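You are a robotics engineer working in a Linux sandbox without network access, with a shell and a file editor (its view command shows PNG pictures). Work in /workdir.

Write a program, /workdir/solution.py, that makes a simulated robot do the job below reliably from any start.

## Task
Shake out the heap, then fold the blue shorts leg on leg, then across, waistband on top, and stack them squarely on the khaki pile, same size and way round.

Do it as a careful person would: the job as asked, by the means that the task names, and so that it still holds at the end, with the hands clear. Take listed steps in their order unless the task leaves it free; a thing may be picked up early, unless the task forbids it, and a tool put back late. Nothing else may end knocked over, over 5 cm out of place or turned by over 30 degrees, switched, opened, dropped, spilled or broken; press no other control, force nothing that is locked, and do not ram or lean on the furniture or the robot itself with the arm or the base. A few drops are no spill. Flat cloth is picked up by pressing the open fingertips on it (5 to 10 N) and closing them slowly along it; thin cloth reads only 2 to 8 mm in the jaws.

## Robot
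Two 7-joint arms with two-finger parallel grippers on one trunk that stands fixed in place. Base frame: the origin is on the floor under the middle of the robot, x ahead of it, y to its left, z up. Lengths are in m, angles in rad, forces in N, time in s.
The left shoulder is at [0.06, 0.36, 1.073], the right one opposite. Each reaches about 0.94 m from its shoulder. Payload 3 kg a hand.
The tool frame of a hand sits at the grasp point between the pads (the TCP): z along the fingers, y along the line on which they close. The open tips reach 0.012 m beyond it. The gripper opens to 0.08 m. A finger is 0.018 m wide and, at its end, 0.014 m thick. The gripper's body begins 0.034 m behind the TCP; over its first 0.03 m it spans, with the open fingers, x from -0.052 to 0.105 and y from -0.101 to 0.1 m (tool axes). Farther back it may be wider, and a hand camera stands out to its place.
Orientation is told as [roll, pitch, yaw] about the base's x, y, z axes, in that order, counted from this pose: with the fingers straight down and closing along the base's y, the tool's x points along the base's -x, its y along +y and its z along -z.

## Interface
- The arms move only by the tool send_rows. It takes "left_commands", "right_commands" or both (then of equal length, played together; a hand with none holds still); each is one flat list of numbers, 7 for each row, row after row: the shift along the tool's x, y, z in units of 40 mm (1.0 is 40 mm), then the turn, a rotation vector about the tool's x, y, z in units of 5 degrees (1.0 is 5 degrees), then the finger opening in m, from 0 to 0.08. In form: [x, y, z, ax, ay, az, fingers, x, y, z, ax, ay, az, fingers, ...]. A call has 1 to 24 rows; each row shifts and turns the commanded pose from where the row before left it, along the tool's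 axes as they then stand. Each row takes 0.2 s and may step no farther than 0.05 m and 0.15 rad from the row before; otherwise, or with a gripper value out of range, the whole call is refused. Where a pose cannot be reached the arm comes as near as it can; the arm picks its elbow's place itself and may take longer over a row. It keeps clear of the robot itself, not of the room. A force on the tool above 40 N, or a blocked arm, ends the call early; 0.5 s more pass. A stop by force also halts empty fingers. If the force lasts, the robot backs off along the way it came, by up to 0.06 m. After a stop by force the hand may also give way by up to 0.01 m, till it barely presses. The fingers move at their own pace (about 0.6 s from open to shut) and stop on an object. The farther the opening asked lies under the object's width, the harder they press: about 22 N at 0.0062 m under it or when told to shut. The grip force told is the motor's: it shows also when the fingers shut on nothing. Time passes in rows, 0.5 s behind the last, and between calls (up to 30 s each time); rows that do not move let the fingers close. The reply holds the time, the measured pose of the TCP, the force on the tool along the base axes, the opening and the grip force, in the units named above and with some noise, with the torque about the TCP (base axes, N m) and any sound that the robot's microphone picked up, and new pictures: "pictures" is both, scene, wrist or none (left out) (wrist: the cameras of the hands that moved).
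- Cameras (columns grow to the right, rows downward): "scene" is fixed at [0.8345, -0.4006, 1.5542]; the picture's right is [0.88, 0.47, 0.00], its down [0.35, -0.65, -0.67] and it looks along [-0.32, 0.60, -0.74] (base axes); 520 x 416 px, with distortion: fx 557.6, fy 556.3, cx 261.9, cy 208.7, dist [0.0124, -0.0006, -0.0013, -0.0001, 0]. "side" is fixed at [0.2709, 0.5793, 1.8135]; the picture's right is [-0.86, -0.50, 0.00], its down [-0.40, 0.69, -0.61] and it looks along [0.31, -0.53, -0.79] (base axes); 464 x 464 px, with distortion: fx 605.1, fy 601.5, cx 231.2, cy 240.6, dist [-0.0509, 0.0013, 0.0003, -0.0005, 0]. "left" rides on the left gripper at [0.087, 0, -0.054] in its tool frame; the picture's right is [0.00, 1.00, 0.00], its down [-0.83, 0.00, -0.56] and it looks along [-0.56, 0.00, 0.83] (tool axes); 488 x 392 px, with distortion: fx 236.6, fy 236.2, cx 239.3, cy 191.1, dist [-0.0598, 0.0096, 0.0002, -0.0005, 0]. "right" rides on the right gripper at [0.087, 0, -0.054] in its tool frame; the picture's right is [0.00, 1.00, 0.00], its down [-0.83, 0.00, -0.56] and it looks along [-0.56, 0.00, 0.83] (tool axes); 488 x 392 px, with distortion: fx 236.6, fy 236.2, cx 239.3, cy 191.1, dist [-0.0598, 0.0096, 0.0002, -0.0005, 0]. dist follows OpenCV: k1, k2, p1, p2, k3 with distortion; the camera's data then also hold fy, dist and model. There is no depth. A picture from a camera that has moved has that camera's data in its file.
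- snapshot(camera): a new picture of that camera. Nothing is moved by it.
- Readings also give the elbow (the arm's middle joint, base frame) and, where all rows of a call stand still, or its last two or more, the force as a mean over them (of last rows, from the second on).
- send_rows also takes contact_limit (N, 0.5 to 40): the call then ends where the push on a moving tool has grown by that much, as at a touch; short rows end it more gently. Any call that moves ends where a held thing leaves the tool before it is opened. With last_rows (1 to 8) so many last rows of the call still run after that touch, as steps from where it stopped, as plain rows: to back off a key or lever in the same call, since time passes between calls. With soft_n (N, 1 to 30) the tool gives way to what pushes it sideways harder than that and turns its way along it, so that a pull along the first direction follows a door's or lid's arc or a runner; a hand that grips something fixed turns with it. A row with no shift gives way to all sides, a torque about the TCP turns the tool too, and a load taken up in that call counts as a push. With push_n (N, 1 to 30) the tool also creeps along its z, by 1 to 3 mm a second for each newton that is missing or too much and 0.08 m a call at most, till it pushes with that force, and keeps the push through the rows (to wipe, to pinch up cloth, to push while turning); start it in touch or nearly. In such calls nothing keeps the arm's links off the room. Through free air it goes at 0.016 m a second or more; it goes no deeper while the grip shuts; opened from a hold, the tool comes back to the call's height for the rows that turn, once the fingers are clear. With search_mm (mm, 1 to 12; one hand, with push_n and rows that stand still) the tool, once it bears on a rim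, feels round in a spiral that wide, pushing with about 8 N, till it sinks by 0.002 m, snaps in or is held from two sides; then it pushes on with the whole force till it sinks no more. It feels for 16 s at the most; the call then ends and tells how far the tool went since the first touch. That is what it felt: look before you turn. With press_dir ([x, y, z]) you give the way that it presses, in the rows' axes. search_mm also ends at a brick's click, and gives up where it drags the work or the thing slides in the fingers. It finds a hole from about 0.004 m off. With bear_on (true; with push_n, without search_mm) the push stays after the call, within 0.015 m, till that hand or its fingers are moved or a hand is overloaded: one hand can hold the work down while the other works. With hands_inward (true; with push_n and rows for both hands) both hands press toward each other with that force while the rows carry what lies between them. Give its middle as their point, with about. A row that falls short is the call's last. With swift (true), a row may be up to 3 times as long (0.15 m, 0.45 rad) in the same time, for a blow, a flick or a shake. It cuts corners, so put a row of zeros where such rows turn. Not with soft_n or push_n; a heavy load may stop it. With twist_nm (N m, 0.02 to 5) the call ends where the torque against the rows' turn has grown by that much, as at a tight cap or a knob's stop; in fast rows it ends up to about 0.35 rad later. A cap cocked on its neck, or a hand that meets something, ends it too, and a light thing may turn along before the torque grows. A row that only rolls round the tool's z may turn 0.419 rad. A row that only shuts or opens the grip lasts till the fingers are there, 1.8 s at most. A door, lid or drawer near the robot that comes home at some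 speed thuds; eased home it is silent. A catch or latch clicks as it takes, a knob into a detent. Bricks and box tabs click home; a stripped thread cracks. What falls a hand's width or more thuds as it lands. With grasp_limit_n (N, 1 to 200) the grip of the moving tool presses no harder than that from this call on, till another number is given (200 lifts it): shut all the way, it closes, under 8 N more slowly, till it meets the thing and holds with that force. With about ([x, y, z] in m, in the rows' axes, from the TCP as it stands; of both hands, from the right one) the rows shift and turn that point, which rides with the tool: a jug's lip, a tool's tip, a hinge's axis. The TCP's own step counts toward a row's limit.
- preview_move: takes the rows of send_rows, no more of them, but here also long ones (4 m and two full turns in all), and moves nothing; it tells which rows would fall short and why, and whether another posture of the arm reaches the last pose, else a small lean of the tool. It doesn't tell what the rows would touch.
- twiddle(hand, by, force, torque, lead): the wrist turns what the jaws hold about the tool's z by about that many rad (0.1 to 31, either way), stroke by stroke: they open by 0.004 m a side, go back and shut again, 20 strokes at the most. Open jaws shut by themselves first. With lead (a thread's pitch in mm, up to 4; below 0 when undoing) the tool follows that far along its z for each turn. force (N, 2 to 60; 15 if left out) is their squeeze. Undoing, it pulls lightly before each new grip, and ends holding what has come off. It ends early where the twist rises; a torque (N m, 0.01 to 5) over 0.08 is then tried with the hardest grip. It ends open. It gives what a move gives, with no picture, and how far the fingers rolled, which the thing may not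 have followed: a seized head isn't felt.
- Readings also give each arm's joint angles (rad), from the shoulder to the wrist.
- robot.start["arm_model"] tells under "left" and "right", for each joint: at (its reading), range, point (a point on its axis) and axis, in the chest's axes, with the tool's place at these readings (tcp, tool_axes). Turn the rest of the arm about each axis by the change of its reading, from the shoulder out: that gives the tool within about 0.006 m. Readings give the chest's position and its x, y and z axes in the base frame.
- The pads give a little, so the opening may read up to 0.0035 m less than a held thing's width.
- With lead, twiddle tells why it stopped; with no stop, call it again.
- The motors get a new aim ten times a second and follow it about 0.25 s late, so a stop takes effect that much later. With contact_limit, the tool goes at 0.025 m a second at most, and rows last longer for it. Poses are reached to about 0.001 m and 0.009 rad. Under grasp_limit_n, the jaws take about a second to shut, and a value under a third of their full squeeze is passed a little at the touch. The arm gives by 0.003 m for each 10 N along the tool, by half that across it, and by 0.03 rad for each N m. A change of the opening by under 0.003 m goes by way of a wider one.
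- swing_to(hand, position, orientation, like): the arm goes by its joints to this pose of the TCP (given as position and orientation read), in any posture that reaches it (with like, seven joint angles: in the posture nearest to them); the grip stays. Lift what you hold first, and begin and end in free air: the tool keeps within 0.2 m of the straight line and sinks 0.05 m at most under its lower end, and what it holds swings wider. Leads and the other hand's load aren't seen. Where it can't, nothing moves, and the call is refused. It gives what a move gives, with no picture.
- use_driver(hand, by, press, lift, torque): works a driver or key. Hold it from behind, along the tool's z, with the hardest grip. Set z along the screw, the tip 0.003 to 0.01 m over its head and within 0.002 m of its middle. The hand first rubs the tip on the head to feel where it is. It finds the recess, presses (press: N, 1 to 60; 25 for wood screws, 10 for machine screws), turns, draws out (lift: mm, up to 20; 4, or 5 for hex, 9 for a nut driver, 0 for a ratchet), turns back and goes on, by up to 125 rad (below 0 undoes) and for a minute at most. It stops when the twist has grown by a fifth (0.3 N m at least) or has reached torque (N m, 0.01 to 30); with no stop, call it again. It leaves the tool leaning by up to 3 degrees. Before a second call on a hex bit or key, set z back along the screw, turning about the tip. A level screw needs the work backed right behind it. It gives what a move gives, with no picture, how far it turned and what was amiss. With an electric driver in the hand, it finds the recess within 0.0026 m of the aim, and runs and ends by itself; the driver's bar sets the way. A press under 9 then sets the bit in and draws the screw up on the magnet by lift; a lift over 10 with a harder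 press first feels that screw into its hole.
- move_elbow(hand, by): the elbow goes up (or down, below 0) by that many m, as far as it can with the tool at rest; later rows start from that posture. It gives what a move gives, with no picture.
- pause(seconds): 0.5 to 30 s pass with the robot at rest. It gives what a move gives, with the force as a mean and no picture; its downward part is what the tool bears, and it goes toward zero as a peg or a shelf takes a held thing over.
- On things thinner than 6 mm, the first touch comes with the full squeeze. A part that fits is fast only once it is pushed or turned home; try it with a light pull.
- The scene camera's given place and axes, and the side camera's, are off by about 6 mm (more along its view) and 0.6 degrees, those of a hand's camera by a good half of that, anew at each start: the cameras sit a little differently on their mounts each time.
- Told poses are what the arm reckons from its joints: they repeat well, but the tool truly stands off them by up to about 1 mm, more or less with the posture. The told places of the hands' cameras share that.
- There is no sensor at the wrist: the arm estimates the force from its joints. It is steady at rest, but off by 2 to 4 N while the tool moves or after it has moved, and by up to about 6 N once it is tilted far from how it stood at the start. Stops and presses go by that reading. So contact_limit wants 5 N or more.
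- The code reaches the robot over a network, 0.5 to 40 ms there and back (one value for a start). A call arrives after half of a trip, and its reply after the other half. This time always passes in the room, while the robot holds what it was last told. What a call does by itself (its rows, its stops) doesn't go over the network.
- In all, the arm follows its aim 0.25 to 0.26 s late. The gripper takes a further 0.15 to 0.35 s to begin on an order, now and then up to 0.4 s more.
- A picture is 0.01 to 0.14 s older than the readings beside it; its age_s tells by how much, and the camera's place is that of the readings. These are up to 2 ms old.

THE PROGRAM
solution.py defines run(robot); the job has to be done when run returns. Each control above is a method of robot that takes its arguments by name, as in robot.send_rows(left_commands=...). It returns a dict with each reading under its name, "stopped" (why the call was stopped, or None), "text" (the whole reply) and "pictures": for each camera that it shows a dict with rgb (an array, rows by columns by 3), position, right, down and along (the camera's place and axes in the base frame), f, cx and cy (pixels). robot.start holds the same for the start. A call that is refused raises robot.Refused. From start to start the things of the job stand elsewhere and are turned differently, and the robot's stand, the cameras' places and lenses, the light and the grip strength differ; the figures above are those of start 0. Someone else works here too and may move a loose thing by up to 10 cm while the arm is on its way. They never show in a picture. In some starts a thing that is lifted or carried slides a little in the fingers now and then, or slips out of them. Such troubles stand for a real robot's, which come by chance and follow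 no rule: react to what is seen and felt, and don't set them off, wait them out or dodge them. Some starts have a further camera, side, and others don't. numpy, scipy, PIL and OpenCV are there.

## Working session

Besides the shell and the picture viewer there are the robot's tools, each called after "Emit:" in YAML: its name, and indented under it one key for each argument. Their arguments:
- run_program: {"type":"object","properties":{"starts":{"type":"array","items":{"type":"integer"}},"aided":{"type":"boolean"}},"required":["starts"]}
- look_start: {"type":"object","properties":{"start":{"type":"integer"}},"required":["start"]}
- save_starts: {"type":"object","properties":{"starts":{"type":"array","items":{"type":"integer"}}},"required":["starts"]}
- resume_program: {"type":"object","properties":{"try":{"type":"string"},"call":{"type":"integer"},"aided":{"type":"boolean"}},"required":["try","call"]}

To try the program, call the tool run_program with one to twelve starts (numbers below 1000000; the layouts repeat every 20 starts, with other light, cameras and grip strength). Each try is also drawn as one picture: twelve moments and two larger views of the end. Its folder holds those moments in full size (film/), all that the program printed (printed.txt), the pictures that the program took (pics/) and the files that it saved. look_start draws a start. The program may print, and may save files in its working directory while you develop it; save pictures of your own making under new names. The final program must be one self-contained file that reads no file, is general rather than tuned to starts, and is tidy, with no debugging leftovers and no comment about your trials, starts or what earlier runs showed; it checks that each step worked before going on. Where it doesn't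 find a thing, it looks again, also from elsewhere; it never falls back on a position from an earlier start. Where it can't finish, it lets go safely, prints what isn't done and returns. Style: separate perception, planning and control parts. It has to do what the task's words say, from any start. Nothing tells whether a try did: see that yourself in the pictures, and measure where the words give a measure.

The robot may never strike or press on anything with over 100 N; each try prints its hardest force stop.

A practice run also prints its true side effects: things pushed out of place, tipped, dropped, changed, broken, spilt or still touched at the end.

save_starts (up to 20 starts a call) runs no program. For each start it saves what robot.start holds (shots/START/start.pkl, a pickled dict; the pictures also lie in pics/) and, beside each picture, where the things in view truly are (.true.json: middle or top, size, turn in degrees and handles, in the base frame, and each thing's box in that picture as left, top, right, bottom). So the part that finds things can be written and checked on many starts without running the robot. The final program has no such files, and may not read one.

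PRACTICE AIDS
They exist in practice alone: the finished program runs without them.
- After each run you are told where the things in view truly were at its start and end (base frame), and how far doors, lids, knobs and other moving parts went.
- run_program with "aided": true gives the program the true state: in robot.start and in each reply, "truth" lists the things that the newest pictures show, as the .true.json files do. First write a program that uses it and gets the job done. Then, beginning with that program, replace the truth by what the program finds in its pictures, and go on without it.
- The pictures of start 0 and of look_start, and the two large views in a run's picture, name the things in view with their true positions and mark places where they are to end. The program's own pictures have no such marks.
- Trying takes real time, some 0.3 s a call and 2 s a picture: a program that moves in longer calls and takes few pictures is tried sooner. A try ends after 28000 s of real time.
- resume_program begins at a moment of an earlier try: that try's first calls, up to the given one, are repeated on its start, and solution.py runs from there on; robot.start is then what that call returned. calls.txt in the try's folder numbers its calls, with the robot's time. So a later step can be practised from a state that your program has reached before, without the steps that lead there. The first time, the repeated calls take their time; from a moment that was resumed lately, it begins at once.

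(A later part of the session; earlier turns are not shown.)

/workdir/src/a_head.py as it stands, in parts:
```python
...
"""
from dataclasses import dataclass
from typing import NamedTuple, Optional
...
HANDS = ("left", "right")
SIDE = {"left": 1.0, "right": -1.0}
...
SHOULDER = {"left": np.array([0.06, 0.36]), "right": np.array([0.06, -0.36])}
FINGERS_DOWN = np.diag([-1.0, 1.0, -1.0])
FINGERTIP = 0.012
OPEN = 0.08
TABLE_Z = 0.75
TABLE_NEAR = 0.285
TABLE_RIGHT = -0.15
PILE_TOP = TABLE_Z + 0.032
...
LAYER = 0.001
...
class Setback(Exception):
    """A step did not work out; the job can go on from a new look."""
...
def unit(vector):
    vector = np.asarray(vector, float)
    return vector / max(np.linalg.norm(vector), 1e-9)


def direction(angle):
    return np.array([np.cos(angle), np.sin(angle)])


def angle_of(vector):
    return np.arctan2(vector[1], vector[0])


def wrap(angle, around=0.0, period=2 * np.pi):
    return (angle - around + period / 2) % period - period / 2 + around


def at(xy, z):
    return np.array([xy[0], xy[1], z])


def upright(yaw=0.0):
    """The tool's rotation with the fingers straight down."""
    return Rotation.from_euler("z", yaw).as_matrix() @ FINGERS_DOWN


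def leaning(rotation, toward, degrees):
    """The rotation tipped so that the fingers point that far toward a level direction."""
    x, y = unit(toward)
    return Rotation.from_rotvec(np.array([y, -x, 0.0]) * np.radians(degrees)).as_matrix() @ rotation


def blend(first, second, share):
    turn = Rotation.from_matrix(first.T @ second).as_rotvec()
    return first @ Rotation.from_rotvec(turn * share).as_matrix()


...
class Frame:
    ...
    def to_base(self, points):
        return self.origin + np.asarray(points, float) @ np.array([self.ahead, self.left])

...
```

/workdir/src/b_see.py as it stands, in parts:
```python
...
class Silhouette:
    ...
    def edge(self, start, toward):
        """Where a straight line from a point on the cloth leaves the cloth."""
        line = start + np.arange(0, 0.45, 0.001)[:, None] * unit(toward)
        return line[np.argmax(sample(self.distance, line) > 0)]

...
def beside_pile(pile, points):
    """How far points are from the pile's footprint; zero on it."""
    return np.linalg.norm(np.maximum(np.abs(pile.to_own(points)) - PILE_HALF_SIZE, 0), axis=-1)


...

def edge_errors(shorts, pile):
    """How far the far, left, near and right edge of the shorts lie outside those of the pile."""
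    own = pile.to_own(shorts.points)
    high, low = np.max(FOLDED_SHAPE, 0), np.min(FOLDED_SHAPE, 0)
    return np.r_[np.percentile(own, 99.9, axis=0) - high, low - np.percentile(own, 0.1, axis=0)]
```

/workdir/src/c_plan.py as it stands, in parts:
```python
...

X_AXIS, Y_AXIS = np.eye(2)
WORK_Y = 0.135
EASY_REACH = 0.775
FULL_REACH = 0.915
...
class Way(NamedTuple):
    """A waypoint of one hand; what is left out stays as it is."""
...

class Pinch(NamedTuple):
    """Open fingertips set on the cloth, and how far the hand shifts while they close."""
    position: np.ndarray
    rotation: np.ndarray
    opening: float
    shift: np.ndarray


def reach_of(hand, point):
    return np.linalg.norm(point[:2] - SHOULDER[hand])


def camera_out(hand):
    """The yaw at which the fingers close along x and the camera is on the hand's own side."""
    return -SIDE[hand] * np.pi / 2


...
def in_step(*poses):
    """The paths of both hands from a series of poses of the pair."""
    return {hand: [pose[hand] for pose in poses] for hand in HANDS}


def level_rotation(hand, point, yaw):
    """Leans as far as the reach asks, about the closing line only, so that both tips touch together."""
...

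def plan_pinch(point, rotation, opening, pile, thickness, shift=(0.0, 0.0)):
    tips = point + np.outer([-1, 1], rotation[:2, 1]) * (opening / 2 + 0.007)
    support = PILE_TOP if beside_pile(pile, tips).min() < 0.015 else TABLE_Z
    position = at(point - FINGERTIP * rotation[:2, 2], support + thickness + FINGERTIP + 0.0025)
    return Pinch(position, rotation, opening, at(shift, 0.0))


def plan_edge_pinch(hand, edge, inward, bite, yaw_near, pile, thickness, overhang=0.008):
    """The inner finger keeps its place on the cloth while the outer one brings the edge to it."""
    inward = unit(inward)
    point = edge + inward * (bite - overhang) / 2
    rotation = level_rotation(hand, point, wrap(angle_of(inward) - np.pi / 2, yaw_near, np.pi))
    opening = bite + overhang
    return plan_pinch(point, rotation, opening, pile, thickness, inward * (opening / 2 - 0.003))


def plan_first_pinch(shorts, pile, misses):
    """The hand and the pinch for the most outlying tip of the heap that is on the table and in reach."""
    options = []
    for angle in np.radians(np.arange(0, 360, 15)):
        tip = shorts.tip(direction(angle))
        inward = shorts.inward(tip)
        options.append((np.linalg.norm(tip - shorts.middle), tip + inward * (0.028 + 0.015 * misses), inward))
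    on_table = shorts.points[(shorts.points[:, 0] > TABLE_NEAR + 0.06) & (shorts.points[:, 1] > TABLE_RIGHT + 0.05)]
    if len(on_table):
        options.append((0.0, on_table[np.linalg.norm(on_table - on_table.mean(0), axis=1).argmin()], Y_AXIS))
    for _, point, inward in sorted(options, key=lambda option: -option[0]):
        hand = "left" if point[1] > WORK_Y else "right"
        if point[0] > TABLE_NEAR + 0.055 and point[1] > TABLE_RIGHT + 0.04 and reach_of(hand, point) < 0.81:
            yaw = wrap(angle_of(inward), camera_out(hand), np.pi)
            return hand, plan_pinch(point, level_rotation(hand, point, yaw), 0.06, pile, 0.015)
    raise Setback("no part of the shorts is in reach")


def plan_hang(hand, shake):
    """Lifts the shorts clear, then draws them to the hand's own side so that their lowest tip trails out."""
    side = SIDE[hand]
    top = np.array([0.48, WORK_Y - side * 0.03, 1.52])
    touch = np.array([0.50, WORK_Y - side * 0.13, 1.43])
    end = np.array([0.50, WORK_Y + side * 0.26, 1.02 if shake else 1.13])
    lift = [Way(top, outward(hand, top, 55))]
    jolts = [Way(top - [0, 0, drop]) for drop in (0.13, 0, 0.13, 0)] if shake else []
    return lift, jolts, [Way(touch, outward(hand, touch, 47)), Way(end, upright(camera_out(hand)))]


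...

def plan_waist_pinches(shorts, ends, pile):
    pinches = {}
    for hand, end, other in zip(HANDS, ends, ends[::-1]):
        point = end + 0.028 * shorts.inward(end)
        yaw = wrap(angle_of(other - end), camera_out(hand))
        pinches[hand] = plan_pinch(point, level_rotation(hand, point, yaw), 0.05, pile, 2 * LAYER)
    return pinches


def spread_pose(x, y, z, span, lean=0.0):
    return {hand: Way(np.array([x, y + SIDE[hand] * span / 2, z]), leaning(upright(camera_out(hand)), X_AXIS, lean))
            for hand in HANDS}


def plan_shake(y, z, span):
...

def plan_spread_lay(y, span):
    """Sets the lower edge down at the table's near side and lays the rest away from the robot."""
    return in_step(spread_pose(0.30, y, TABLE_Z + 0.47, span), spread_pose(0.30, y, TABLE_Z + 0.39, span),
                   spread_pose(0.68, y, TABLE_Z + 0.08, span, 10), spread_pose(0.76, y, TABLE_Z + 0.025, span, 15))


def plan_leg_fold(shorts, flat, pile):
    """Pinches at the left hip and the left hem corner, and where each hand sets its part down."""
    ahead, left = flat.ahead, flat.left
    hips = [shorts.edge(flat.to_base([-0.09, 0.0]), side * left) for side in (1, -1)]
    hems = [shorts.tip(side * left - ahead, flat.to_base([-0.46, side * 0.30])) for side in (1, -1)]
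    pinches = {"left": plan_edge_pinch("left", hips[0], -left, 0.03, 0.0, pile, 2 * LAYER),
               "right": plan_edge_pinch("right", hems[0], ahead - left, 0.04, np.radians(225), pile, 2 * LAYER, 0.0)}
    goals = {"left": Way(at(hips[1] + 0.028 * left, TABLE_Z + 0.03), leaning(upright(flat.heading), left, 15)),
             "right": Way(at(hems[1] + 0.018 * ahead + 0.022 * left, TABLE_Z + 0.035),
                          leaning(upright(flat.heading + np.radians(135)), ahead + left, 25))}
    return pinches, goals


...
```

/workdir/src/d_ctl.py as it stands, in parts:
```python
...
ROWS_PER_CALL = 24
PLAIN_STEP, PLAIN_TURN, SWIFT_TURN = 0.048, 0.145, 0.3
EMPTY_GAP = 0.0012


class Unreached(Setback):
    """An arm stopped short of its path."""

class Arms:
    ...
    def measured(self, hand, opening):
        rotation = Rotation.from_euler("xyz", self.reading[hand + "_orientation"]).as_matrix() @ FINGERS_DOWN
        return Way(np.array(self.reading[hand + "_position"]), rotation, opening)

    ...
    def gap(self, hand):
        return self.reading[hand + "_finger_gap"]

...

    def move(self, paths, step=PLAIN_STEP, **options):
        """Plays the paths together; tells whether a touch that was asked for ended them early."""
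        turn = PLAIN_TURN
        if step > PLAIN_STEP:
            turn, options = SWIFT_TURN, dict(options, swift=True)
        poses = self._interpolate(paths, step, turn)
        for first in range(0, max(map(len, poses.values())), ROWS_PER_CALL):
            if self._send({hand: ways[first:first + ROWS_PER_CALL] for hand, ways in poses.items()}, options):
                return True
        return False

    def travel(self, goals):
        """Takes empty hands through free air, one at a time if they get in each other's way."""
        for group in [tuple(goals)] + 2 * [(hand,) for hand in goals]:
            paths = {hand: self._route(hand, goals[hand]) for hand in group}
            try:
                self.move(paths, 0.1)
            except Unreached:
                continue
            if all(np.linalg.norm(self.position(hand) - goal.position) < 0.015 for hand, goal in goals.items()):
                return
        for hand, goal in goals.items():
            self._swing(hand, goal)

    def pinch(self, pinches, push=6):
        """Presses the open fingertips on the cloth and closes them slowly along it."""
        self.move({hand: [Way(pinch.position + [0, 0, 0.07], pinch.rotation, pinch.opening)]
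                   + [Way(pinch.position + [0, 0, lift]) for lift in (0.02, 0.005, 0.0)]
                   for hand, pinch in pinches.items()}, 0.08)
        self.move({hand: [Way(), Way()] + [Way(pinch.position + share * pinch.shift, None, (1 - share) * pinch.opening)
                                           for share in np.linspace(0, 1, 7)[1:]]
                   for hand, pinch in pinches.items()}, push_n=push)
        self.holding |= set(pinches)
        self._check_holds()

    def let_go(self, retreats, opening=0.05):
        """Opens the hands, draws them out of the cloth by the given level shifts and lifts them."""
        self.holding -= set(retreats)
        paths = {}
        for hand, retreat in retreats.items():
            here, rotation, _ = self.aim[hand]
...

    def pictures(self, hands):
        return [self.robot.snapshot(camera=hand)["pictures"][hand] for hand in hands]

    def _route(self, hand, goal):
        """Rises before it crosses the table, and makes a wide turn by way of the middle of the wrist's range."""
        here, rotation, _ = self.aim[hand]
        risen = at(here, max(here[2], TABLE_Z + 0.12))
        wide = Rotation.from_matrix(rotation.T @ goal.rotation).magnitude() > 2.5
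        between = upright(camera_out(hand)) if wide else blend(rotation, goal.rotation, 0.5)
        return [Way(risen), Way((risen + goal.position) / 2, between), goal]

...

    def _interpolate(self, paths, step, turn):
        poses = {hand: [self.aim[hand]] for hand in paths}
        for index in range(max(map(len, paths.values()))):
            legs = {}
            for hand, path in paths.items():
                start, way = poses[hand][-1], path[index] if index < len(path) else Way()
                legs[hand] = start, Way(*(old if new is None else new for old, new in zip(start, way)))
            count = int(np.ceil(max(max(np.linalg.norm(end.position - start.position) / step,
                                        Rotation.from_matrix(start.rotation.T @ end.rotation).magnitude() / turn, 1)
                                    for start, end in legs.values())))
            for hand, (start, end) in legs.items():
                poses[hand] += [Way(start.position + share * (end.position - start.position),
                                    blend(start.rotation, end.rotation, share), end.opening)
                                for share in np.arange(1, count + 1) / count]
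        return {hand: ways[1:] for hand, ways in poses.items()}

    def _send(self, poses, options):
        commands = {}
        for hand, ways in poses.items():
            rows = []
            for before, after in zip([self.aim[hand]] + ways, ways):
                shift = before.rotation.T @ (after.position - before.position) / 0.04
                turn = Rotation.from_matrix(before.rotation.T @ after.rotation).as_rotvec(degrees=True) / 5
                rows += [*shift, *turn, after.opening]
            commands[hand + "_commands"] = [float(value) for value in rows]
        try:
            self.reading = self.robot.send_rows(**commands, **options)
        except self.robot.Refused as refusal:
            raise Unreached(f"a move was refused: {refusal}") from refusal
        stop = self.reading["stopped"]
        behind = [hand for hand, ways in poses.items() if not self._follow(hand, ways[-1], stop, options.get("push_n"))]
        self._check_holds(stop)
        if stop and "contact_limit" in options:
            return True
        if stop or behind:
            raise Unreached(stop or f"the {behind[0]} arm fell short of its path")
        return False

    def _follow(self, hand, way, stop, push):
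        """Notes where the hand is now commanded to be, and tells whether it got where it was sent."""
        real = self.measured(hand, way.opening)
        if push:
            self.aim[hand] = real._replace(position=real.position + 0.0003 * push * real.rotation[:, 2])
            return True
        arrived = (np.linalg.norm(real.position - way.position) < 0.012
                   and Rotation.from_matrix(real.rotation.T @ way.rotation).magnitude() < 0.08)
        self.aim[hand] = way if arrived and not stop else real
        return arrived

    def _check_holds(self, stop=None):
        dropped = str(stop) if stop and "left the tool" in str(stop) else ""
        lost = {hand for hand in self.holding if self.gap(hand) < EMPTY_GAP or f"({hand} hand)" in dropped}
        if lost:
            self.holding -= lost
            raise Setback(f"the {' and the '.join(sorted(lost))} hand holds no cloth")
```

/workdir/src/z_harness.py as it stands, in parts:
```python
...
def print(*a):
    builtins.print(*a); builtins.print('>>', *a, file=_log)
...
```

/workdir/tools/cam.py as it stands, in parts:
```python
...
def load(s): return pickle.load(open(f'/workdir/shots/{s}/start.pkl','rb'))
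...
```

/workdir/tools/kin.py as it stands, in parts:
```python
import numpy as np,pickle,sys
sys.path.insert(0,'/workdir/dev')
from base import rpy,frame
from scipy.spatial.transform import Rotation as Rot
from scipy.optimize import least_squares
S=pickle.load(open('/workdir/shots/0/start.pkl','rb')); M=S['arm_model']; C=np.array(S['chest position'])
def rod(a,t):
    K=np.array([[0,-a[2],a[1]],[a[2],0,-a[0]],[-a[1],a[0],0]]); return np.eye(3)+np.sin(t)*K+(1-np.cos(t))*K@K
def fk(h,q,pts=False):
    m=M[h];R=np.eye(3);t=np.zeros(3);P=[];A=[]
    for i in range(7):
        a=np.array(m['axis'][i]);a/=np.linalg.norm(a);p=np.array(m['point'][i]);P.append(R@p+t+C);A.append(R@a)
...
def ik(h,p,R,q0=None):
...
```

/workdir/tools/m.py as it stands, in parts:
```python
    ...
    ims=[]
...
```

```bash
cd /workdir; python - <<'E'
import pickle
for s in range(20):
    try:
        S=pickle.load(open(f'shots/{s}/start.pkl','rb')); print(s,S['chest position'],[round(v,3) for v in S['chest axes'][0]],S['left_position'],S['right_position'],list(S['pictures']))
    except Exception as e: print(s,e)
E
cat tools/mock.py; grep -h "|" runs/017*/log.txt | sed -E 's/[0-9]+/N/g' | sort | uniq -c | sort -rn | head -20
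```

```text
0 [0.0, -0.0003, 1.0729] [1.0, 0.0, 0.0] [0.4821, 0.2314, 1.0788] [0.5357, -0.2585, 1.0907] ['scene', 'right', 'left', 'side']
1 [-0.0001, 0.0002, 1.0731] [1.0, 0.0, 0.0] [0.6387, 0.2012, 1.059] [0.4975, -0.2032, 1.0859] ['scene', 'right', 'left', 'side']
2 [-0.0001, -0.0001, 1.0731] [1.0, 0.0, 0.0] [0.6171, 0.2869, 1.1179] [0.4666, -0.2516, 1.0113] ['scene', 'right', 'left', 'side']
3 [0.0, 0.0001, 1.073] [1.0, 0.0, 0.0] [0.5219, 0.2128, 1.0545] [0.4848, -0.253, 1.0367] ['scene', 'right', 'left', 'side']
4 [-0.0001, -0.0, 1.073] [1.0, 0.0, 0.0] [0.514, 0.1815, 1.0338] [0.6294, -0.2895, 1.0161] ['scene', 'right', 'left', 'side']
5 [-0.0002, -0.0002, 1.0729] [1.0, 0.0, 0.0] [0.4884, 0.185, 1.0763] [0.5869, -0.2968, 1.0664] ['scene', 'right', 'left', 'side']
6 [-0.0, 0.0001, 1.0729] [1.0, 0.0, 0.0] [0.6222, 0.3111, 1.0536] [0.6173, -0.2489, 1.0862] ['scene', 'right', 'left', 'side']
7 [-0.0001, 0.0001, 1.0731] [1.0, 0.0, 0.0] [0.4755, 0.2127, 1.0183] [0.4797, -0.2344, 1.0864] ['scene', 'right', 'left', 'side']
8 [-0.0, 0.0001, 1.073] [1.0, 0.0, 0.0] [0.5031, 0.1794, 1.014] [0.5495, -0.2602, 1.1135] ['scene', 'right', 'left', 'side']
9 [0.0001, 0.0001, 1.0729] [1.0, 0.0, 0.0] [0.5099, 0.2655, 1.0849] [0.603, -0.3003, 1.0579] ['scene', 'right', 'left', 'side']
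10 [-0.0001, -0.0001, 1.073] [1.0, 0.0, 0.0] [0.64, 0.2207, 1.0885] [0.6477, -0.2463, 1.0613] ['scene', 'right', 'left', 'side']
11 [-0.0001, -0.0001, 1.073] [1.0, 0.0, 0.0] [0.6101, 0.2545, 1.1081] [0.4971, -0.175, 1.0411] ['scene', 'right', 'left', 'side']
12 [0.0002, 0.0002, 1.073] [1.0, 0.0, 0.0] [0.5831, 0.2473, 1.1082] [0.52, -0.2862, 1.1057] ['scene', 'right', 'left', 'side']
13 [0.0, 0.0001, 1.0731] [1.0, 0.0, 0.0] [0.621, 0.3213, 1.0751] [0.634, -0.2071, 1.0766] ['scene', 'right', 'left', 'side']
14 [-0.0001, 0.0, 1.0731] [1.0, 0.0, 0.0] [0.561, 0.2687, 1.0964] [0.6194, -0.2423, 1.0909] ['scene', 'right', 'left', 'side']
15 [0.0, -0.0001, 1.073] [1.0, 0.0, 0.0] [0.4834, 0.1978, 1.1125] [0.527, -0.2282, 1.0671] ['scene', 'right', 'left', 'side']
16 [0.0001, -0.0001, 1.073] [1.0, 0.0, 0.0] [0.6242, 0.3019, 1.1032] [0.508, -0.185, 1.0552] ['scene', 'right', 'left', 'side']
17 [-0.0002, -0.0001, 1.073] [1.0, 0.0, 0.0] [0.4948, 0.2394, 1.083] [0.4884, -0.2566, 1.0455] ['scene', 'right', 'left', 'side']
18 [0.0, -0.0002, 1.0729] [1.0, 0.0, 0.0] [0.527, 0.2322, 1.1094] [0.5719, -0.217, 1.0589] ['scene', 'right', 'left', 'side']
19 [-0.0001, 0.0, 1.0729] [1.0, 0.0, 0.0] [0.5242, 0.1756, 1.057] [0.6616, -0.2144, 1.0569] ['scene', 'right', 'left', 'side']
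import sys,os,pickle,glob
os.chdir('/tmp'); sys.path[:0]=['/workdir/dev','/workdir/tools']
import kin, numpy as np
from scipy.spatial.transform import Rotation as Rot
src=''.join(open(f'/workdir/src/{n}.py').read() for n in('a_head','b_see','c_plan','d_ctl','e_job'))
G={'__name__':'sol'}; import types; mod=types.ModuleType('sol'); sys.modules['sol']=mod; exec(compile(src,'sol','exec'),mod.__dict__)
P=lambda f: pickle.load(open(f'/workdir/runs/{f}.pkl','rb'))['pics']
seq=[('005_start10/k01_heap','left'),('005_start10/k01_heap','right'),('005_start0/k03_tip2','right'),('005_start11/k02_tip1','left'),('005_start10/k03_tip2','right'),
('005_start10/k05_laid','left'),('005_start10/k05_laid','right'),('005_start10/k07_flat','left'),('005_start10/k07_flat','right'),('010_start10/k01_half','left'),('010_start10/k01_half','right'),('016_start10/k01_pack','left'),('012_start10/k01_end','left')]
class Refused(Exception): pass
class Mock:
    Refused=Refused
    def __init__(s):
        s.start=pickle.load(open('/workdir/shots/0/start.pkl','rb')); s.p={h:np.array(s.start[h+'_position']) for h in mod.HANDS}; s.R={h:mod.upright() for h in mod.HANDS}; s.g={h:0.08 for h in mod.HANDS}; s.q={h:None for h in mod.HANDS}; s.n=0
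    def rep(s):
        o={'stopped':None}
        for h in mod.HANDS: o[h+'_position']=list(s.p[h]); o[h+'_orientation']=list(Rot.from_matrix(s.R[h]@mod.FINGERS_DOWN).as_euler('xyz')); o[h+'_finger_gap']=max(s.g[h],0.005)
        return o
    def send_rows(s,swift=False,**kw):
        s.n+=1; msg=''
        for h in mod.HANDS:
            rows=np.reshape(kw.get(h+'_commands',[]),(-1,7)); assert len(rows)<=24; worst=0
            for r in rows:
                assert np.linalg.norm(r[:3])*0.04<=(0.15 if swift else 0.05) and np.radians(np.linalg.norm(r[3:6])*5)<=(0.45 if swift else 0.15) and 0<=r[6]<=0.08,r
                s.p[h]=s.p[h]+s.R[h]@r[:3]*0.04; s.R[h]=s.R[h]@Rot.from_rotvec(np.radians(r[3:6]*5)).as_matrix(); s.g[h]=r[6]
                s.q[h],e1,e2=kin.ik(h,s.p[h],s.R[h],s.q[h]); worst=max(worst,e1,e2*0.1)
            if len(rows): msg+=f' {h[0]}{len(rows)} {s.p[h].round(3)} g{s.g[h]:.3f}'+(f' !!{worst:.3f} {s.q[h].round(2)}' if worst>0.003 else '')
        print(s.n,msg,[k for k in kw if 'commands' not in k]); return s.rep()
    def snapshot(s,camera):
        f,c=seq.pop(0); print('   snap',camera,f,c); return {'pictures':{camera:P(f)[c]}}
mod.run(Mock())
      5     | stopped in row N (right hand): the force on the tool changed by as much as was asked; the commanded pose now lies on the row's line, as far along as the tool got
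      4     | stopped in row N (left hand): the held thing left the tool; the commanded pose is now the measured one
      3     | stopped in row N (left hand): the force on the tool changed by as much as was asked; the commanded pose now lies on the row's line, as far along as the tool got
      1     | stopped in row N (right hand): the held thing left the tool; the commanded pose is now the measured one
      1     | stopped in row N (left hand): the arm was blocked (arm near the other arm); the commanded pose is now the measured one
```

```bash
cd /workdir; for s in 21 22 24 26 28; do echo ==== $s; grep -v -i "^side\|^$" runs/017_start$s/printed.txt | head -12; done; python tools/kv.py 8 235 '017_start2[3468]/k*_shakeout.pkl'
```

```text
==== 21
The waistband does not lie free; shaking out again.
The waistband does not lie free; shaking out again.
Not done: the shorts do not lie neatly folded on the khaki pile.
==== 22
The shorts do not lie flat in the middle of the table yet.
The waistband does not lie free; shaking out again.
shake_out: the left hand holds no cloth
Not done: the shorts do not lie neatly folded on the khaki pile.
==== 24
shake_out: the right hand holds no cloth
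The waistband does not lie free; shaking out again.
Not done: the shorts do not lie neatly folded on the khaki pile.
==== 26
The waistband does not lie free; shaking out again.
The waistband does not lie free; shaking out again.
Not done: the shorts do not lie neatly folded on the khaki pile.
==== 28
The waistband does not lie free; shaking out again.
The waistband does not lie free; shaking out again.
Not done: the shorts do not lie neatly folded on the khaki pile.
```

View /workdir/view/a.png

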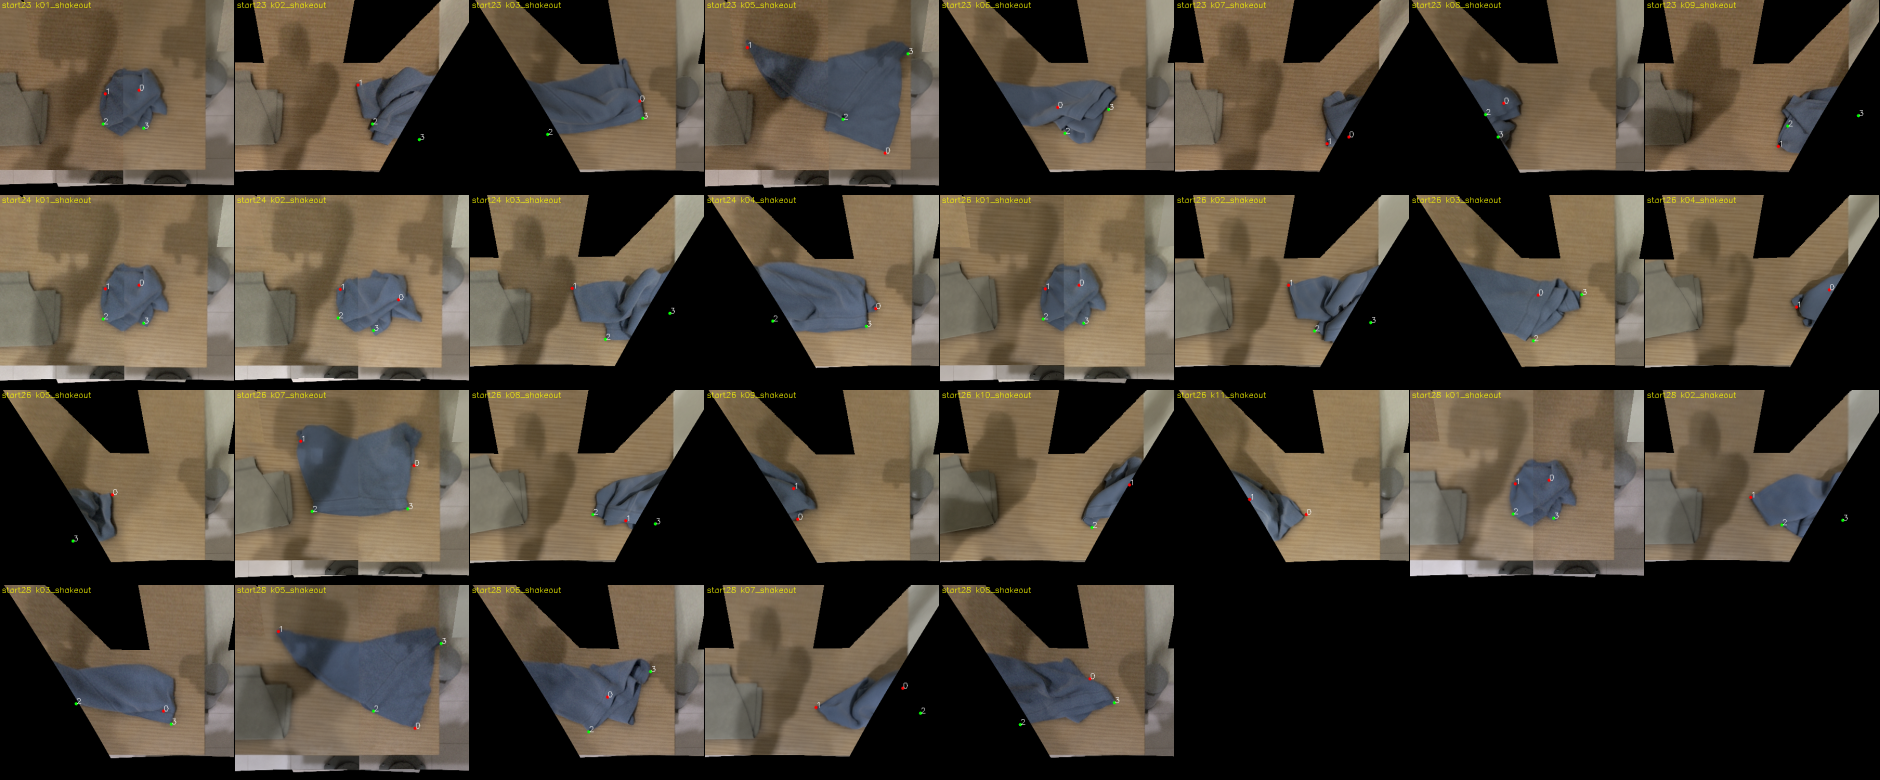

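```bash
cd /workdir; cp -r src /tmp/src_017; python - <<'E'
import re
def sub(f,a,b,cnt=1):
    s=open(f).read(); assert a in s,(f,a); open(f,'w').write(s.replace(a,b,cnt))
def between(f,a,b,new):
    s=open(f).read(); i=s.index(a); j=s.index(b,i); open(f,'w').write(s[:i]+new+s[j:])
B,C,D,J='src/b_see.py','src/c_plan.py','src/d_ctl.py','src/e_job.py'
# perception
sub(B,'def edge_errors(','''def find_diagonal(shorts):
    """The left and right hem corner of shorts that were laid down by a hem and a waist corner, or None.

    The other hem corner then lies nearest to the robot, in line with the waist corner that was held.
    """
    near = shorts.tip(-X_AXIS)
    left, right = (shorts.tip(direction(side * np.radians(55))) for side in (1, -1))
    share = (near - right) @ (left - right) / max((left - right) @ (left - right), 1e-6)
    if shorts.area < 0.08 or 0.28 < share < 0.72:
        return None
    corners = (left, near) if share < 0.5 else (near, right)
    return corners if np.linalg.norm(corners[0] - corners[1]) > 0.48 else None


def edge_errors(''')
sub(C,'X_AXIS, Y_AXIS = np.eye(2)\n','')
sub('src/a_head.py','FINGERS_DOWN =','X_AXIS, Y_AXIS = np.eye(2)\nFINGERS_DOWN =')
# planning
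between(C,'class Pinch(','def reach_of','''class Pinch(NamedTuple):
    """Open fingertips set on the cloth, how far the hand shifts while they close, and how much lower the
    cloth may lie than planned."""
    position: np.ndarray
    rotation: np.ndarray
    opening: float
    shift: np.ndarray
    doubt: float


''')
sub(C,'''def camera_out(hand):''','''def above(hand, position, height):
    """A place over a position, moved out a little where the elbow would have to fold too far."""
    lack = max(0.0, LEAST_REACH - reach_of(hand, position)) * min(1.0, height / 0.07)
    return position + at(lack * unit(position[:2] - SHOULDER[hand]), height)


def camera_out(hand):''')
sub(C,'EASY_REACH = 0.775','LEAST_REACH = 0.335\nEASY_REACH = 0.775')
between(C,'def plan_pinch(','def plan_edge_pinch','''def plan_pinch(point, rotation, opening, pile, thickness, shift=(0.0, 0.0)):
    tips = point + np.outer([-1, 1], rotation[:2, 1]) * (opening / 2 + 0.007)
    height = thickness + (PILE_TOP if beside_pile(pile, tips).min() < 0.02 else TABLE_Z)
    position = at(point - FINGERTIP * rotation[:2, 2], height + FINGERTIP + 0.0025)
    return Pinch(position, rotation, opening, at(shift, 0.0), height - TABLE_Z)


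''')
between(C,'def plan_first_pinch(','def plan_hang','''def on_table(point):
    return point[0] > TABLE_NEAR + 0.045 and point[1] > TABLE_RIGHT + 0.025


def plan_tip_pinch(hand, shorts, tip, pile, thickness, bite=0.025):
    """The fingers close across a tip of the cloth, farther in if it hangs over the table's edge."""
    inward = shorts.inward(tip)
    points = (tip + depth * inward for depth in np.arange(bite, bite + 0.06, 0.005))
    point = next((point for point in points if on_table(point) and reach_of(hand, point) < 0.81), None)
    if point is None:
        return None
    yaw = wrap(angle_of(inward), camera_out(hand), np.pi)
    return plan_pinch(point, level_rotation(hand, point, yaw), 0.06, pile, thickness)


def plan_first_pinch(shorts, pile, misses):
    """The hand and the pinch for the most outlying tip of the heap that is on the table and in reach."""
    tips = [shorts.tip(direction(angle)) for angle in np.radians(np.arange(0, 360, 15))]
    for tip in sorted(tips, key=lambda tip: -np.linalg.norm(tip - shorts.middle)) + list(shorts.points[::200]):
        hand = nearer_hand(tip)
        pinch = plan_tip_pinch(hand, shorts, tip, pile, 0.02, 0.028 + 0.015 * misses)
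        if pinch:
            return hand, pinch
    raise Setback("no part of the shorts is in reach")


''')
sub(C,'def above(hand','''def nearer_hand(point):
    return "left" if point[1] > WORK_Y else "right"


def above(hand''')
between(C,'def plan_waist_pinches(','def spread_pose','''def plan_waist_pinches(shorts, ends, pile):
    """The outer fingers stand just beyond the waistband, so that none of it is left to flop over."""
    pinches = {}
    for hand, end, other in zip(HANDS, ends, ends[::-1]):
        along = unit(other - end)
        inward = np.array([-along[1], along[0]])
        inward *= np.sign(inward @ (shorts.middle - end))
        point = shorts.edge(end + 0.02 * (along + inward), -inward) + 0.019 * inward
        yaw = wrap(angle_of(along), camera_out(hand))
        pinches[hand] = plan_pinch(point, level_rotation(hand, point, yaw), 0.05, pile, 2 * LAYER)
    return pinches


''')
between(C,'def plan_spread_lay(','def plan_leg_fold','''def plan_spread_lay(near, y, span):
    """Sets the lower edge down at the table's near side and lays the rest away from the robot."""
    return in_step(spread_pose(near, y, TABLE_Z + 0.47, span), spread_pose(near, y, TABLE_Z + 0.39, span),
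                   spread_pose(near + 0.38, y, TABLE_Z + 0.08, span, 10),
                   spread_pose(near + 0.46, y, TABLE_Z + 0.025, span, 15))


''')
sub(C,'''    hips = [shorts.edge(flat.to_base([-0.09, 0.0]), side * left) for side in (1, -1)]''',
'''    hip_line = flat.to_base([min(-0.09, 0.71 - flat.origin[0]), 0.0])
    hips = [shorts.edge(hip_line, side * left) for side in (1, -1)]''')
sub(C,'leaning(upright(flat.heading), left, 15))','leaning(upright(flat.heading), left + 0.6 * ahead, 14))')
# control
between(D,'    def move(self','    def pictures(','''    def move(self, paths, step=PLAIN_STEP, **options):
        """Plays the paths together, or as far as a touch that was asked for."""
        turn = PLAIN_TURN
        if step > PLAIN_STEP:
            turn, options = SWIFT_TURN, dict(options, swift=True)
        poses = self._interpolate(paths, step, turn)
        while any(poses.values()):
            stop = self._send({hand: ways[:ROWS_PER_CALL] for hand, ways in poses.items()}, options)
            if stop is None:
                poses = {hand: ways[ROWS_PER_CALL:] for hand, ways in poses.items()}
            elif "left the tool" in stop:
                row = int(re.search(r"row (\\d+)", stop)[1])
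                poses = self._interpolate({hand: ways[row - 1:] for hand, ways in poses.items()}, step, turn)
            elif "contact_limit" in options:
                return
            else:
                raise Unreached(stop)

    def travel(self, goals):
        """Takes empty hands through free air, one at a time if they get in each other's way."""
        for hand in goals:
            if self._twisted(hand):
                with suppress(Unreached):
                    self._swing(hand, HOME[hand])
        for group in [tuple(goals)] + [(hand,) for hand in goals]:
            with suppress(Unreached):
                self.move({hand: self._route(hand, goals[hand]) for hand in group}, 0.1)
            if all(self._is_at(hand, goal) for hand, goal in goals.items()):
                return
        for hand, goal in goals.items():
            if not self._is_at(hand, goal):
                self._swing(hand, goal)

    def pinch(self, pinches, push=6):
        """Presses the open fingertips on the cloth and closes them slowly along it."""
        self.move({hand: [Way(above(hand, pinch.position, lift), pinch.rotation, pinch.opening)
                          for lift in (0.07, 0.02, 0.005, 0.0)] for hand, pinch in pinches.items()}, 0.08)
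        for hand, pinch in pinches.items():
            if pinch.doubt > 0.012:
                self.move({hand: [Way(pinch.position - [0, 0, pinch.doubt])]}, contact_limit=5)
        self.move({hand: [Way(), Way()] + [Way(self.position(hand) + share * pinch.shift, None, (1 - share) * pinch.opening)
                                           for share in np.linspace(0, 1, 7)[1:]]
                   for hand, pinch in pinches.items()}, push_n=push)
        self.holding |= set(pinches)
        self._check_holds()

    def let_go(self, retreats, opening=0.05):
        """Opens the hands, draws them out of the cloth by the given level shifts and lifts them."""
        self.holding -= set(retreats)
        paths = {}
        for hand, retreat in retreats.items():
            out = self.position(hand) + at(retreat, 0.008)
            paths[hand] = [Way(opening=opening), Way(out), Way(out + [0, 0, 0.035]), Way(above(hand, out, 0.1), None, OPEN)]
        if paths:
            with suppress(Unreached):
                self.move(paths)

''')
between(D,'    def _route(','    def _interpolate','''    def _is_at(self, hand, goal):
        real = self.measured(hand, None)
        return (np.linalg.norm(real.position - goal.position) < 0.012
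                and Rotation.from_matrix(real.rotation.T @ goal.rotation).magnitude() < 0.08)

    def _twisted(self, hand):
        """Whether the arm has drifted into a posture that leaves its joints little room."""
        angles = self.reading[hand + "_joint angles"]
        return max(abs(angles[0]), abs(angles[2]), abs(angles[4])) > 1.4

    def _route(self, hand, goal):
        """Rises before it crosses the table, and makes a wide turn by way of the middle of the wrist's range."""
        here, rotation, _ = self.aim[hand]
        risen = above(hand, here, max(0.0, TABLE_Z + 0.12 - here[2]))
        wide = Rotation.from_matrix(rotation.T @ goal.rotation).magnitude() > 2.5
        between = upright(camera_out(hand)) if wide else blend(rotation, goal.rotation, 0.5)
        return [Way(risen), Way((risen + goal.position) / 2, between), goal]

    def _swing(self, hand, goal):
        """Goes by the joints, from well above the table, into the posture that the arm began with."""
        here = self.position(hand)
        if here[2] < SWING_HEIGHT:
            with suppress(Unreached):
                self.move({hand: [Way(at(here[:2] + 0.3 * (goal.position - here)[:2], SWING_HEIGHT + 0.01))]}, 0.08)
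        angles = Rotation.from_matrix(goal.rotation @ FINGERS_DOWN).as_euler("xyz")
        try:
            self.reading = self.robot.swing_to(hand=hand, position=goal.position.tolist(), orientation=angles.tolist(),
                                               like=list(HOME_JOINTS))
        except self.robot.Refused as refusal:
            raise Unreached(f"the {hand} arm finds no way: {refusal}") from refusal
        self.aim[hand] = self.measured(hand, self.aim[hand].opening)

''')
s=open(D).read(); i=s.index('        stop = self.reading["stopped"]')
s=s[:i]+'''        stop = self.reading["stopped"]
        behind = [hand for hand, ways in poses.items() if not self._follow(hand, ways[-1], stop, options.get("push_n"))]
        self._check_holds()
        if behind and not stop:
            raise Unreached(f"the {behind[0]} arm fell short of its path")
        return str(stop) if stop else None

    def _follow(self, hand, way, stop, push):
        """Notes where the hand is now commanded to be, and tells whether it got where it was sent."""
        real = self.measured(hand, way.opening)
        if push:
            self.aim[hand] = real._replace(position=real.position + 0.0003 * push * real.rotation[:, 2])
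            return True
        arrived = self._is_at(hand, way)
        self.aim[hand] = way if arrived and not stop else real
        return arrived

    def _check_holds(self):
        """Layers that settle in the jaws can pass for a loss, so only the opening counts."""
        lost = {hand for hand in self.holding if self.gap(hand) < EMPTY_GAP}
        if lost:
            self.holding -= lost
            raise Setback(f"the {' and the '.join(sorted(lost))} hand holds no cloth")


'''
open(D,'w').write(s)
sub(D,'EMPTY_GAP = 0.0012\n','''EMPTY_GAP = 0.0012
SWING_HEIGHT = TABLE_Z + 0.2
HOME = {hand: Way(np.array([0.46, SIDE[hand] * 0.3, 1.12]), upright()) for hand in HANDS}
HOME_JOINTS = (0.0, -0.3, 0.0, 2.3, 0.0, 1.1, 0.0)
''')
sub('src/a_head.py','from dataclasses','import re\nfrom contextlib import suppress\nfrom dataclasses')
E
grep -n "Job\b" src/z_harness.py
```

```text
39:    f = getattr(Job, name)
44:    g.__name__ = name; setattr(Job, name, g)
```

```bash
cd /workdir; cat src/d_ctl.py; diff /tmp/src_017/e_job.py src/e_job.py && echo job unchanged
```

```text
# ======================================================================================
# Control
# ======================================================================================

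ROWS_PER_CALL = 24
PLAIN_STEP, PLAIN_TURN, SWIFT_TURN = 0.048, 0.145, 0.3
EMPTY_GAP = 0.0012
SWING_HEIGHT = TABLE_Z + 0.2
HOME = {hand: Way(np.array([0.46, SIDE[hand] * 0.3, 1.12]), upright()) for hand in HANDS}
HOME_JOINTS = (0.0, -0.3, 0.0, 2.3, 0.0, 1.1, 0.0)


class Unreached(Setback):
    """An arm stopped short of its path."""


class Arms:
    """Turns waypoints into rows, and watches that the arms follow them and keep hold."""

    def __init__(self, robot):
        self.robot = robot
        self.reading = robot.start
        self.aim = {hand: self.measured(hand, OPEN) for hand in HANDS}
        self.holding = set()

    def measured(self, hand, opening):
        rotation = Rotation.from_euler("xyz", self.reading[hand + "_orientation"]).as_matrix() @ FINGERS_DOWN
        return Way(np.array(self.reading[hand + "_position"]), rotation, opening)

    def position(self, hand):
        return self.aim[hand].position

    def gap(self, hand):
        return self.reading[hand + "_finger_gap"]

    def span(self):
        return np.linalg.norm(self.position("left") - self.position("right"))

    def move(self, paths, step=PLAIN_STEP, **options):
        """Plays the paths together, or as far as a touch that was asked for."""
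        turn = PLAIN_TURN
        if step > PLAIN_STEP:
            turn, options = SWIFT_TURN, dict(options, swift=True)
        poses = self._interpolate(paths, step, turn)
        while any(poses.values()):
            stop = self._send({hand: ways[:ROWS_PER_CALL] for hand, ways in poses.items()}, options)
            if stop is None:
                poses = {hand: ways[ROWS_PER_CALL:] for hand, ways in poses.items()}
            elif "left the tool" in stop:
                row = int(re.search(r"row (\d+)", stop)[1])
                poses = self._interpolate({hand: ways[row - 1:] for hand, ways in poses.items()}, step, turn)
            elif "contact_limit" in options:
                return
            else:
                raise Unreached(stop)

    def travel(self, goals):
        """Takes empty hands through free air, one at a time if they get in each other's way."""
        for hand in goals:
            if self._twisted(hand):
                with suppress(Unreached):
                    self._swing(hand, HOME[hand])
        for group in [tuple(goals)] + [(hand,) for hand in goals]:
            with suppress(Unreached):
                self.move({hand: self._route(hand, goals[hand]) for hand in group}, 0.1)
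            if all(self._is_at(hand, goal) for hand, goal in goals.items()):
                return
        for hand, goal in goals.items():
            if not self._is_at(hand, goal):
                self._swing(hand, goal)

    def pinch(self, pinches, push=6):
        """Presses the open fingertips on the cloth and closes them slowly along it."""
        self.move({hand: [Way(above(hand, pinch.position, lift), pinch.rotation, pinch.opening)
                          for lift in (0.07, 0.02, 0.005, 0.0)] for hand, pinch in pinches.items()}, 0.08)
        for hand, pinch in pinches.items():
            if pinch.doubt > 0.012:
                self.move({hand: [Way(pinch.position - [0, 0, pinch.doubt])]}, contact_limit=5)
        self.move({hand: [Way(), Way()] + [Way(self.position(hand) + share * pinch.shift, None, (1 - share) * pinch.opening)
                                           for share in np.linspace(0, 1, 7)[1:]]
                   for hand, pinch in pinches.items()}, push_n=push)
        self.holding |= set(pinches)
        self._check_holds()

    def let_go(self, retreats, opening=0.05):
        """Opens the hands, draws them out of the cloth by the given level shifts and lifts them."""
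        self.holding -= set(retreats)
        paths = {}
        for hand, retreat in retreats.items():
            out = self.position(hand) + at(retreat, 0.008)
            paths[hand] = [Way(opening=opening), Way(out), Way(out + [0, 0, 0.035]), Way(above(hand, out, 0.1), None, OPEN)]
        if paths:
            with suppress(Unreached):
                self.move(paths)

    def pictures(self, hands):
        return [self.robot.snapshot(camera=hand)["pictures"][hand] for hand in hands]

    def _is_at(self, hand, goal):
        real = self.measured(hand, None)
        return (np.linalg.norm(real.position - goal.position) < 0.012
                and Rotation.from_matrix(real.rotation.T @ goal.rotation).magnitude() < 0.08)

    def _twisted(self, hand):
        """Whether the arm has drifted into a posture that leaves its joints little room."""
        angles = self.reading[hand + "_joint angles"]
        return max(abs(angles[0]), abs(angles[2]), abs(angles[4])) > 1.4

    def _route(self, hand, goal):
        """Rises before it crosses the table, and makes a wide turn by way of the middle of the wrist's range."""
        here, rotation, _ = self.aim[hand]
        risen = above(hand, here, max(0.0, TABLE_Z + 0.12 - here[2]))
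        wide = Rotation.from_matrix(rotation.T @ goal.rotation).magnitude() > 2.5
        between = upright(camera_out(hand)) if wide else blend(rotation, goal.rotation, 0.5)
        return [Way(risen), Way((risen + goal.position) / 2, between), goal]

    def _swing(self, hand, goal):
        """Goes by the joints, from well above the table, into the posture that the arm began with."""
        here = self.position(hand)
        if here[2] < SWING_HEIGHT:
            with suppress(Unreached):
                self.move({hand: [Way(at(here[:2] + 0.3 * (goal.position - here)[:2], SWING_HEIGHT + 0.01))]}, 0.08)
        angles = Rotation.from_matrix(goal.rotation @ FINGERS_DOWN).as_euler("xyz")
        try:
            self.reading = self.robot.swing_to(hand=hand, position=goal.position.tolist(), orientation=angles.tolist(),
                                               like=list(HOME_JOINTS))
        except self.robot.Refused as refusal:
            raise Unreached(f"the {hand} arm finds no way: {refusal}") from refusal
        self.aim[hand] = self.measured(hand, self.aim[hand].opening)

    def _interpolate(self, paths, step, turn):
        poses = {hand: [self.aim[hand]] for hand in paths}
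        for index in range(max(map(len, paths.values()))):
            legs = {}
            for hand, path in paths.items():
                start, way = poses[hand][-1], path[index] if index < len(path) else Way()
                legs[hand] = start, Way(*(old if new is None else new for old, new in zip(start, way)))
            count = int(np.ceil(max(max(np.linalg.norm(end.position - start.position) / step,
                                        Rotation.from_matrix(start.rotation.T @ end.rotation).magnitude() / turn, 1)
                                    for start, end in legs.values())))
            for hand, (start, end) in legs.items():
                poses[hand] += [Way(start.position + share * (end.position - start.position),
                                    blend(start.rotation, end.rotation, share), end.opening)
                                for share in np.arange(1, count + 1) / count]
        return {hand: ways[1:] for hand, ways in poses.items()}

    def _send(self, poses, options):
        commands = {}
        for hand, ways in poses.items():
            rows = []
            for before, after in zip([self.aim[hand]] + ways, ways):
                shift = before.rotation.T @ (after.position - before.position) / 0.04
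                turn = Rotation.from_matrix(before.rotation.T @ after.rotation).as_rotvec(degrees=True) / 5
                rows += [*shift, *turn, after.opening]
            commands[hand + "_commands"] = [float(value) for value in rows]
        try:
            self.reading = self.robot.send_rows(**commands, **options)
        except self.robot.Refused as refusal:
            raise Unreached(f"a move was refused: {refusal}") from refusal
        stop = self.reading["stopped"]
        behind = [hand for hand, ways in poses.items() if not self._follow(hand, ways[-1], stop, options.get("push_n"))]
        self._check_holds()
        if behind and not stop:
            raise Unreached(f"the {behind[0]} arm fell short of its path")
        return str(stop) if stop else None

    def _follow(self, hand, way, stop, push):
        """Notes where the hand is now commanded to be, and tells whether it got where it was sent."""
        real = self.measured(hand, way.opening)
        if push:
            self.aim[hand] = real._replace(position=real.position + 0.0003 * push * real.rotation[:, 2])
            return True
        arrived = self._is_at(hand, way)
        self.aim[hand] = way if arrived and not stop else real
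        return arrived

    def _check_holds(self):
        """Layers that settle in the jaws can pass for a loss, so only the opening counts."""
        lost = {hand for hand in self.holding if self.gap(hand) < EMPTY_GAP}
        if lost:
            self.holding -= lost
            raise Setback(f"the {' and the '.join(sorted(lost))} hand holds no cloth")


job unchanged
```

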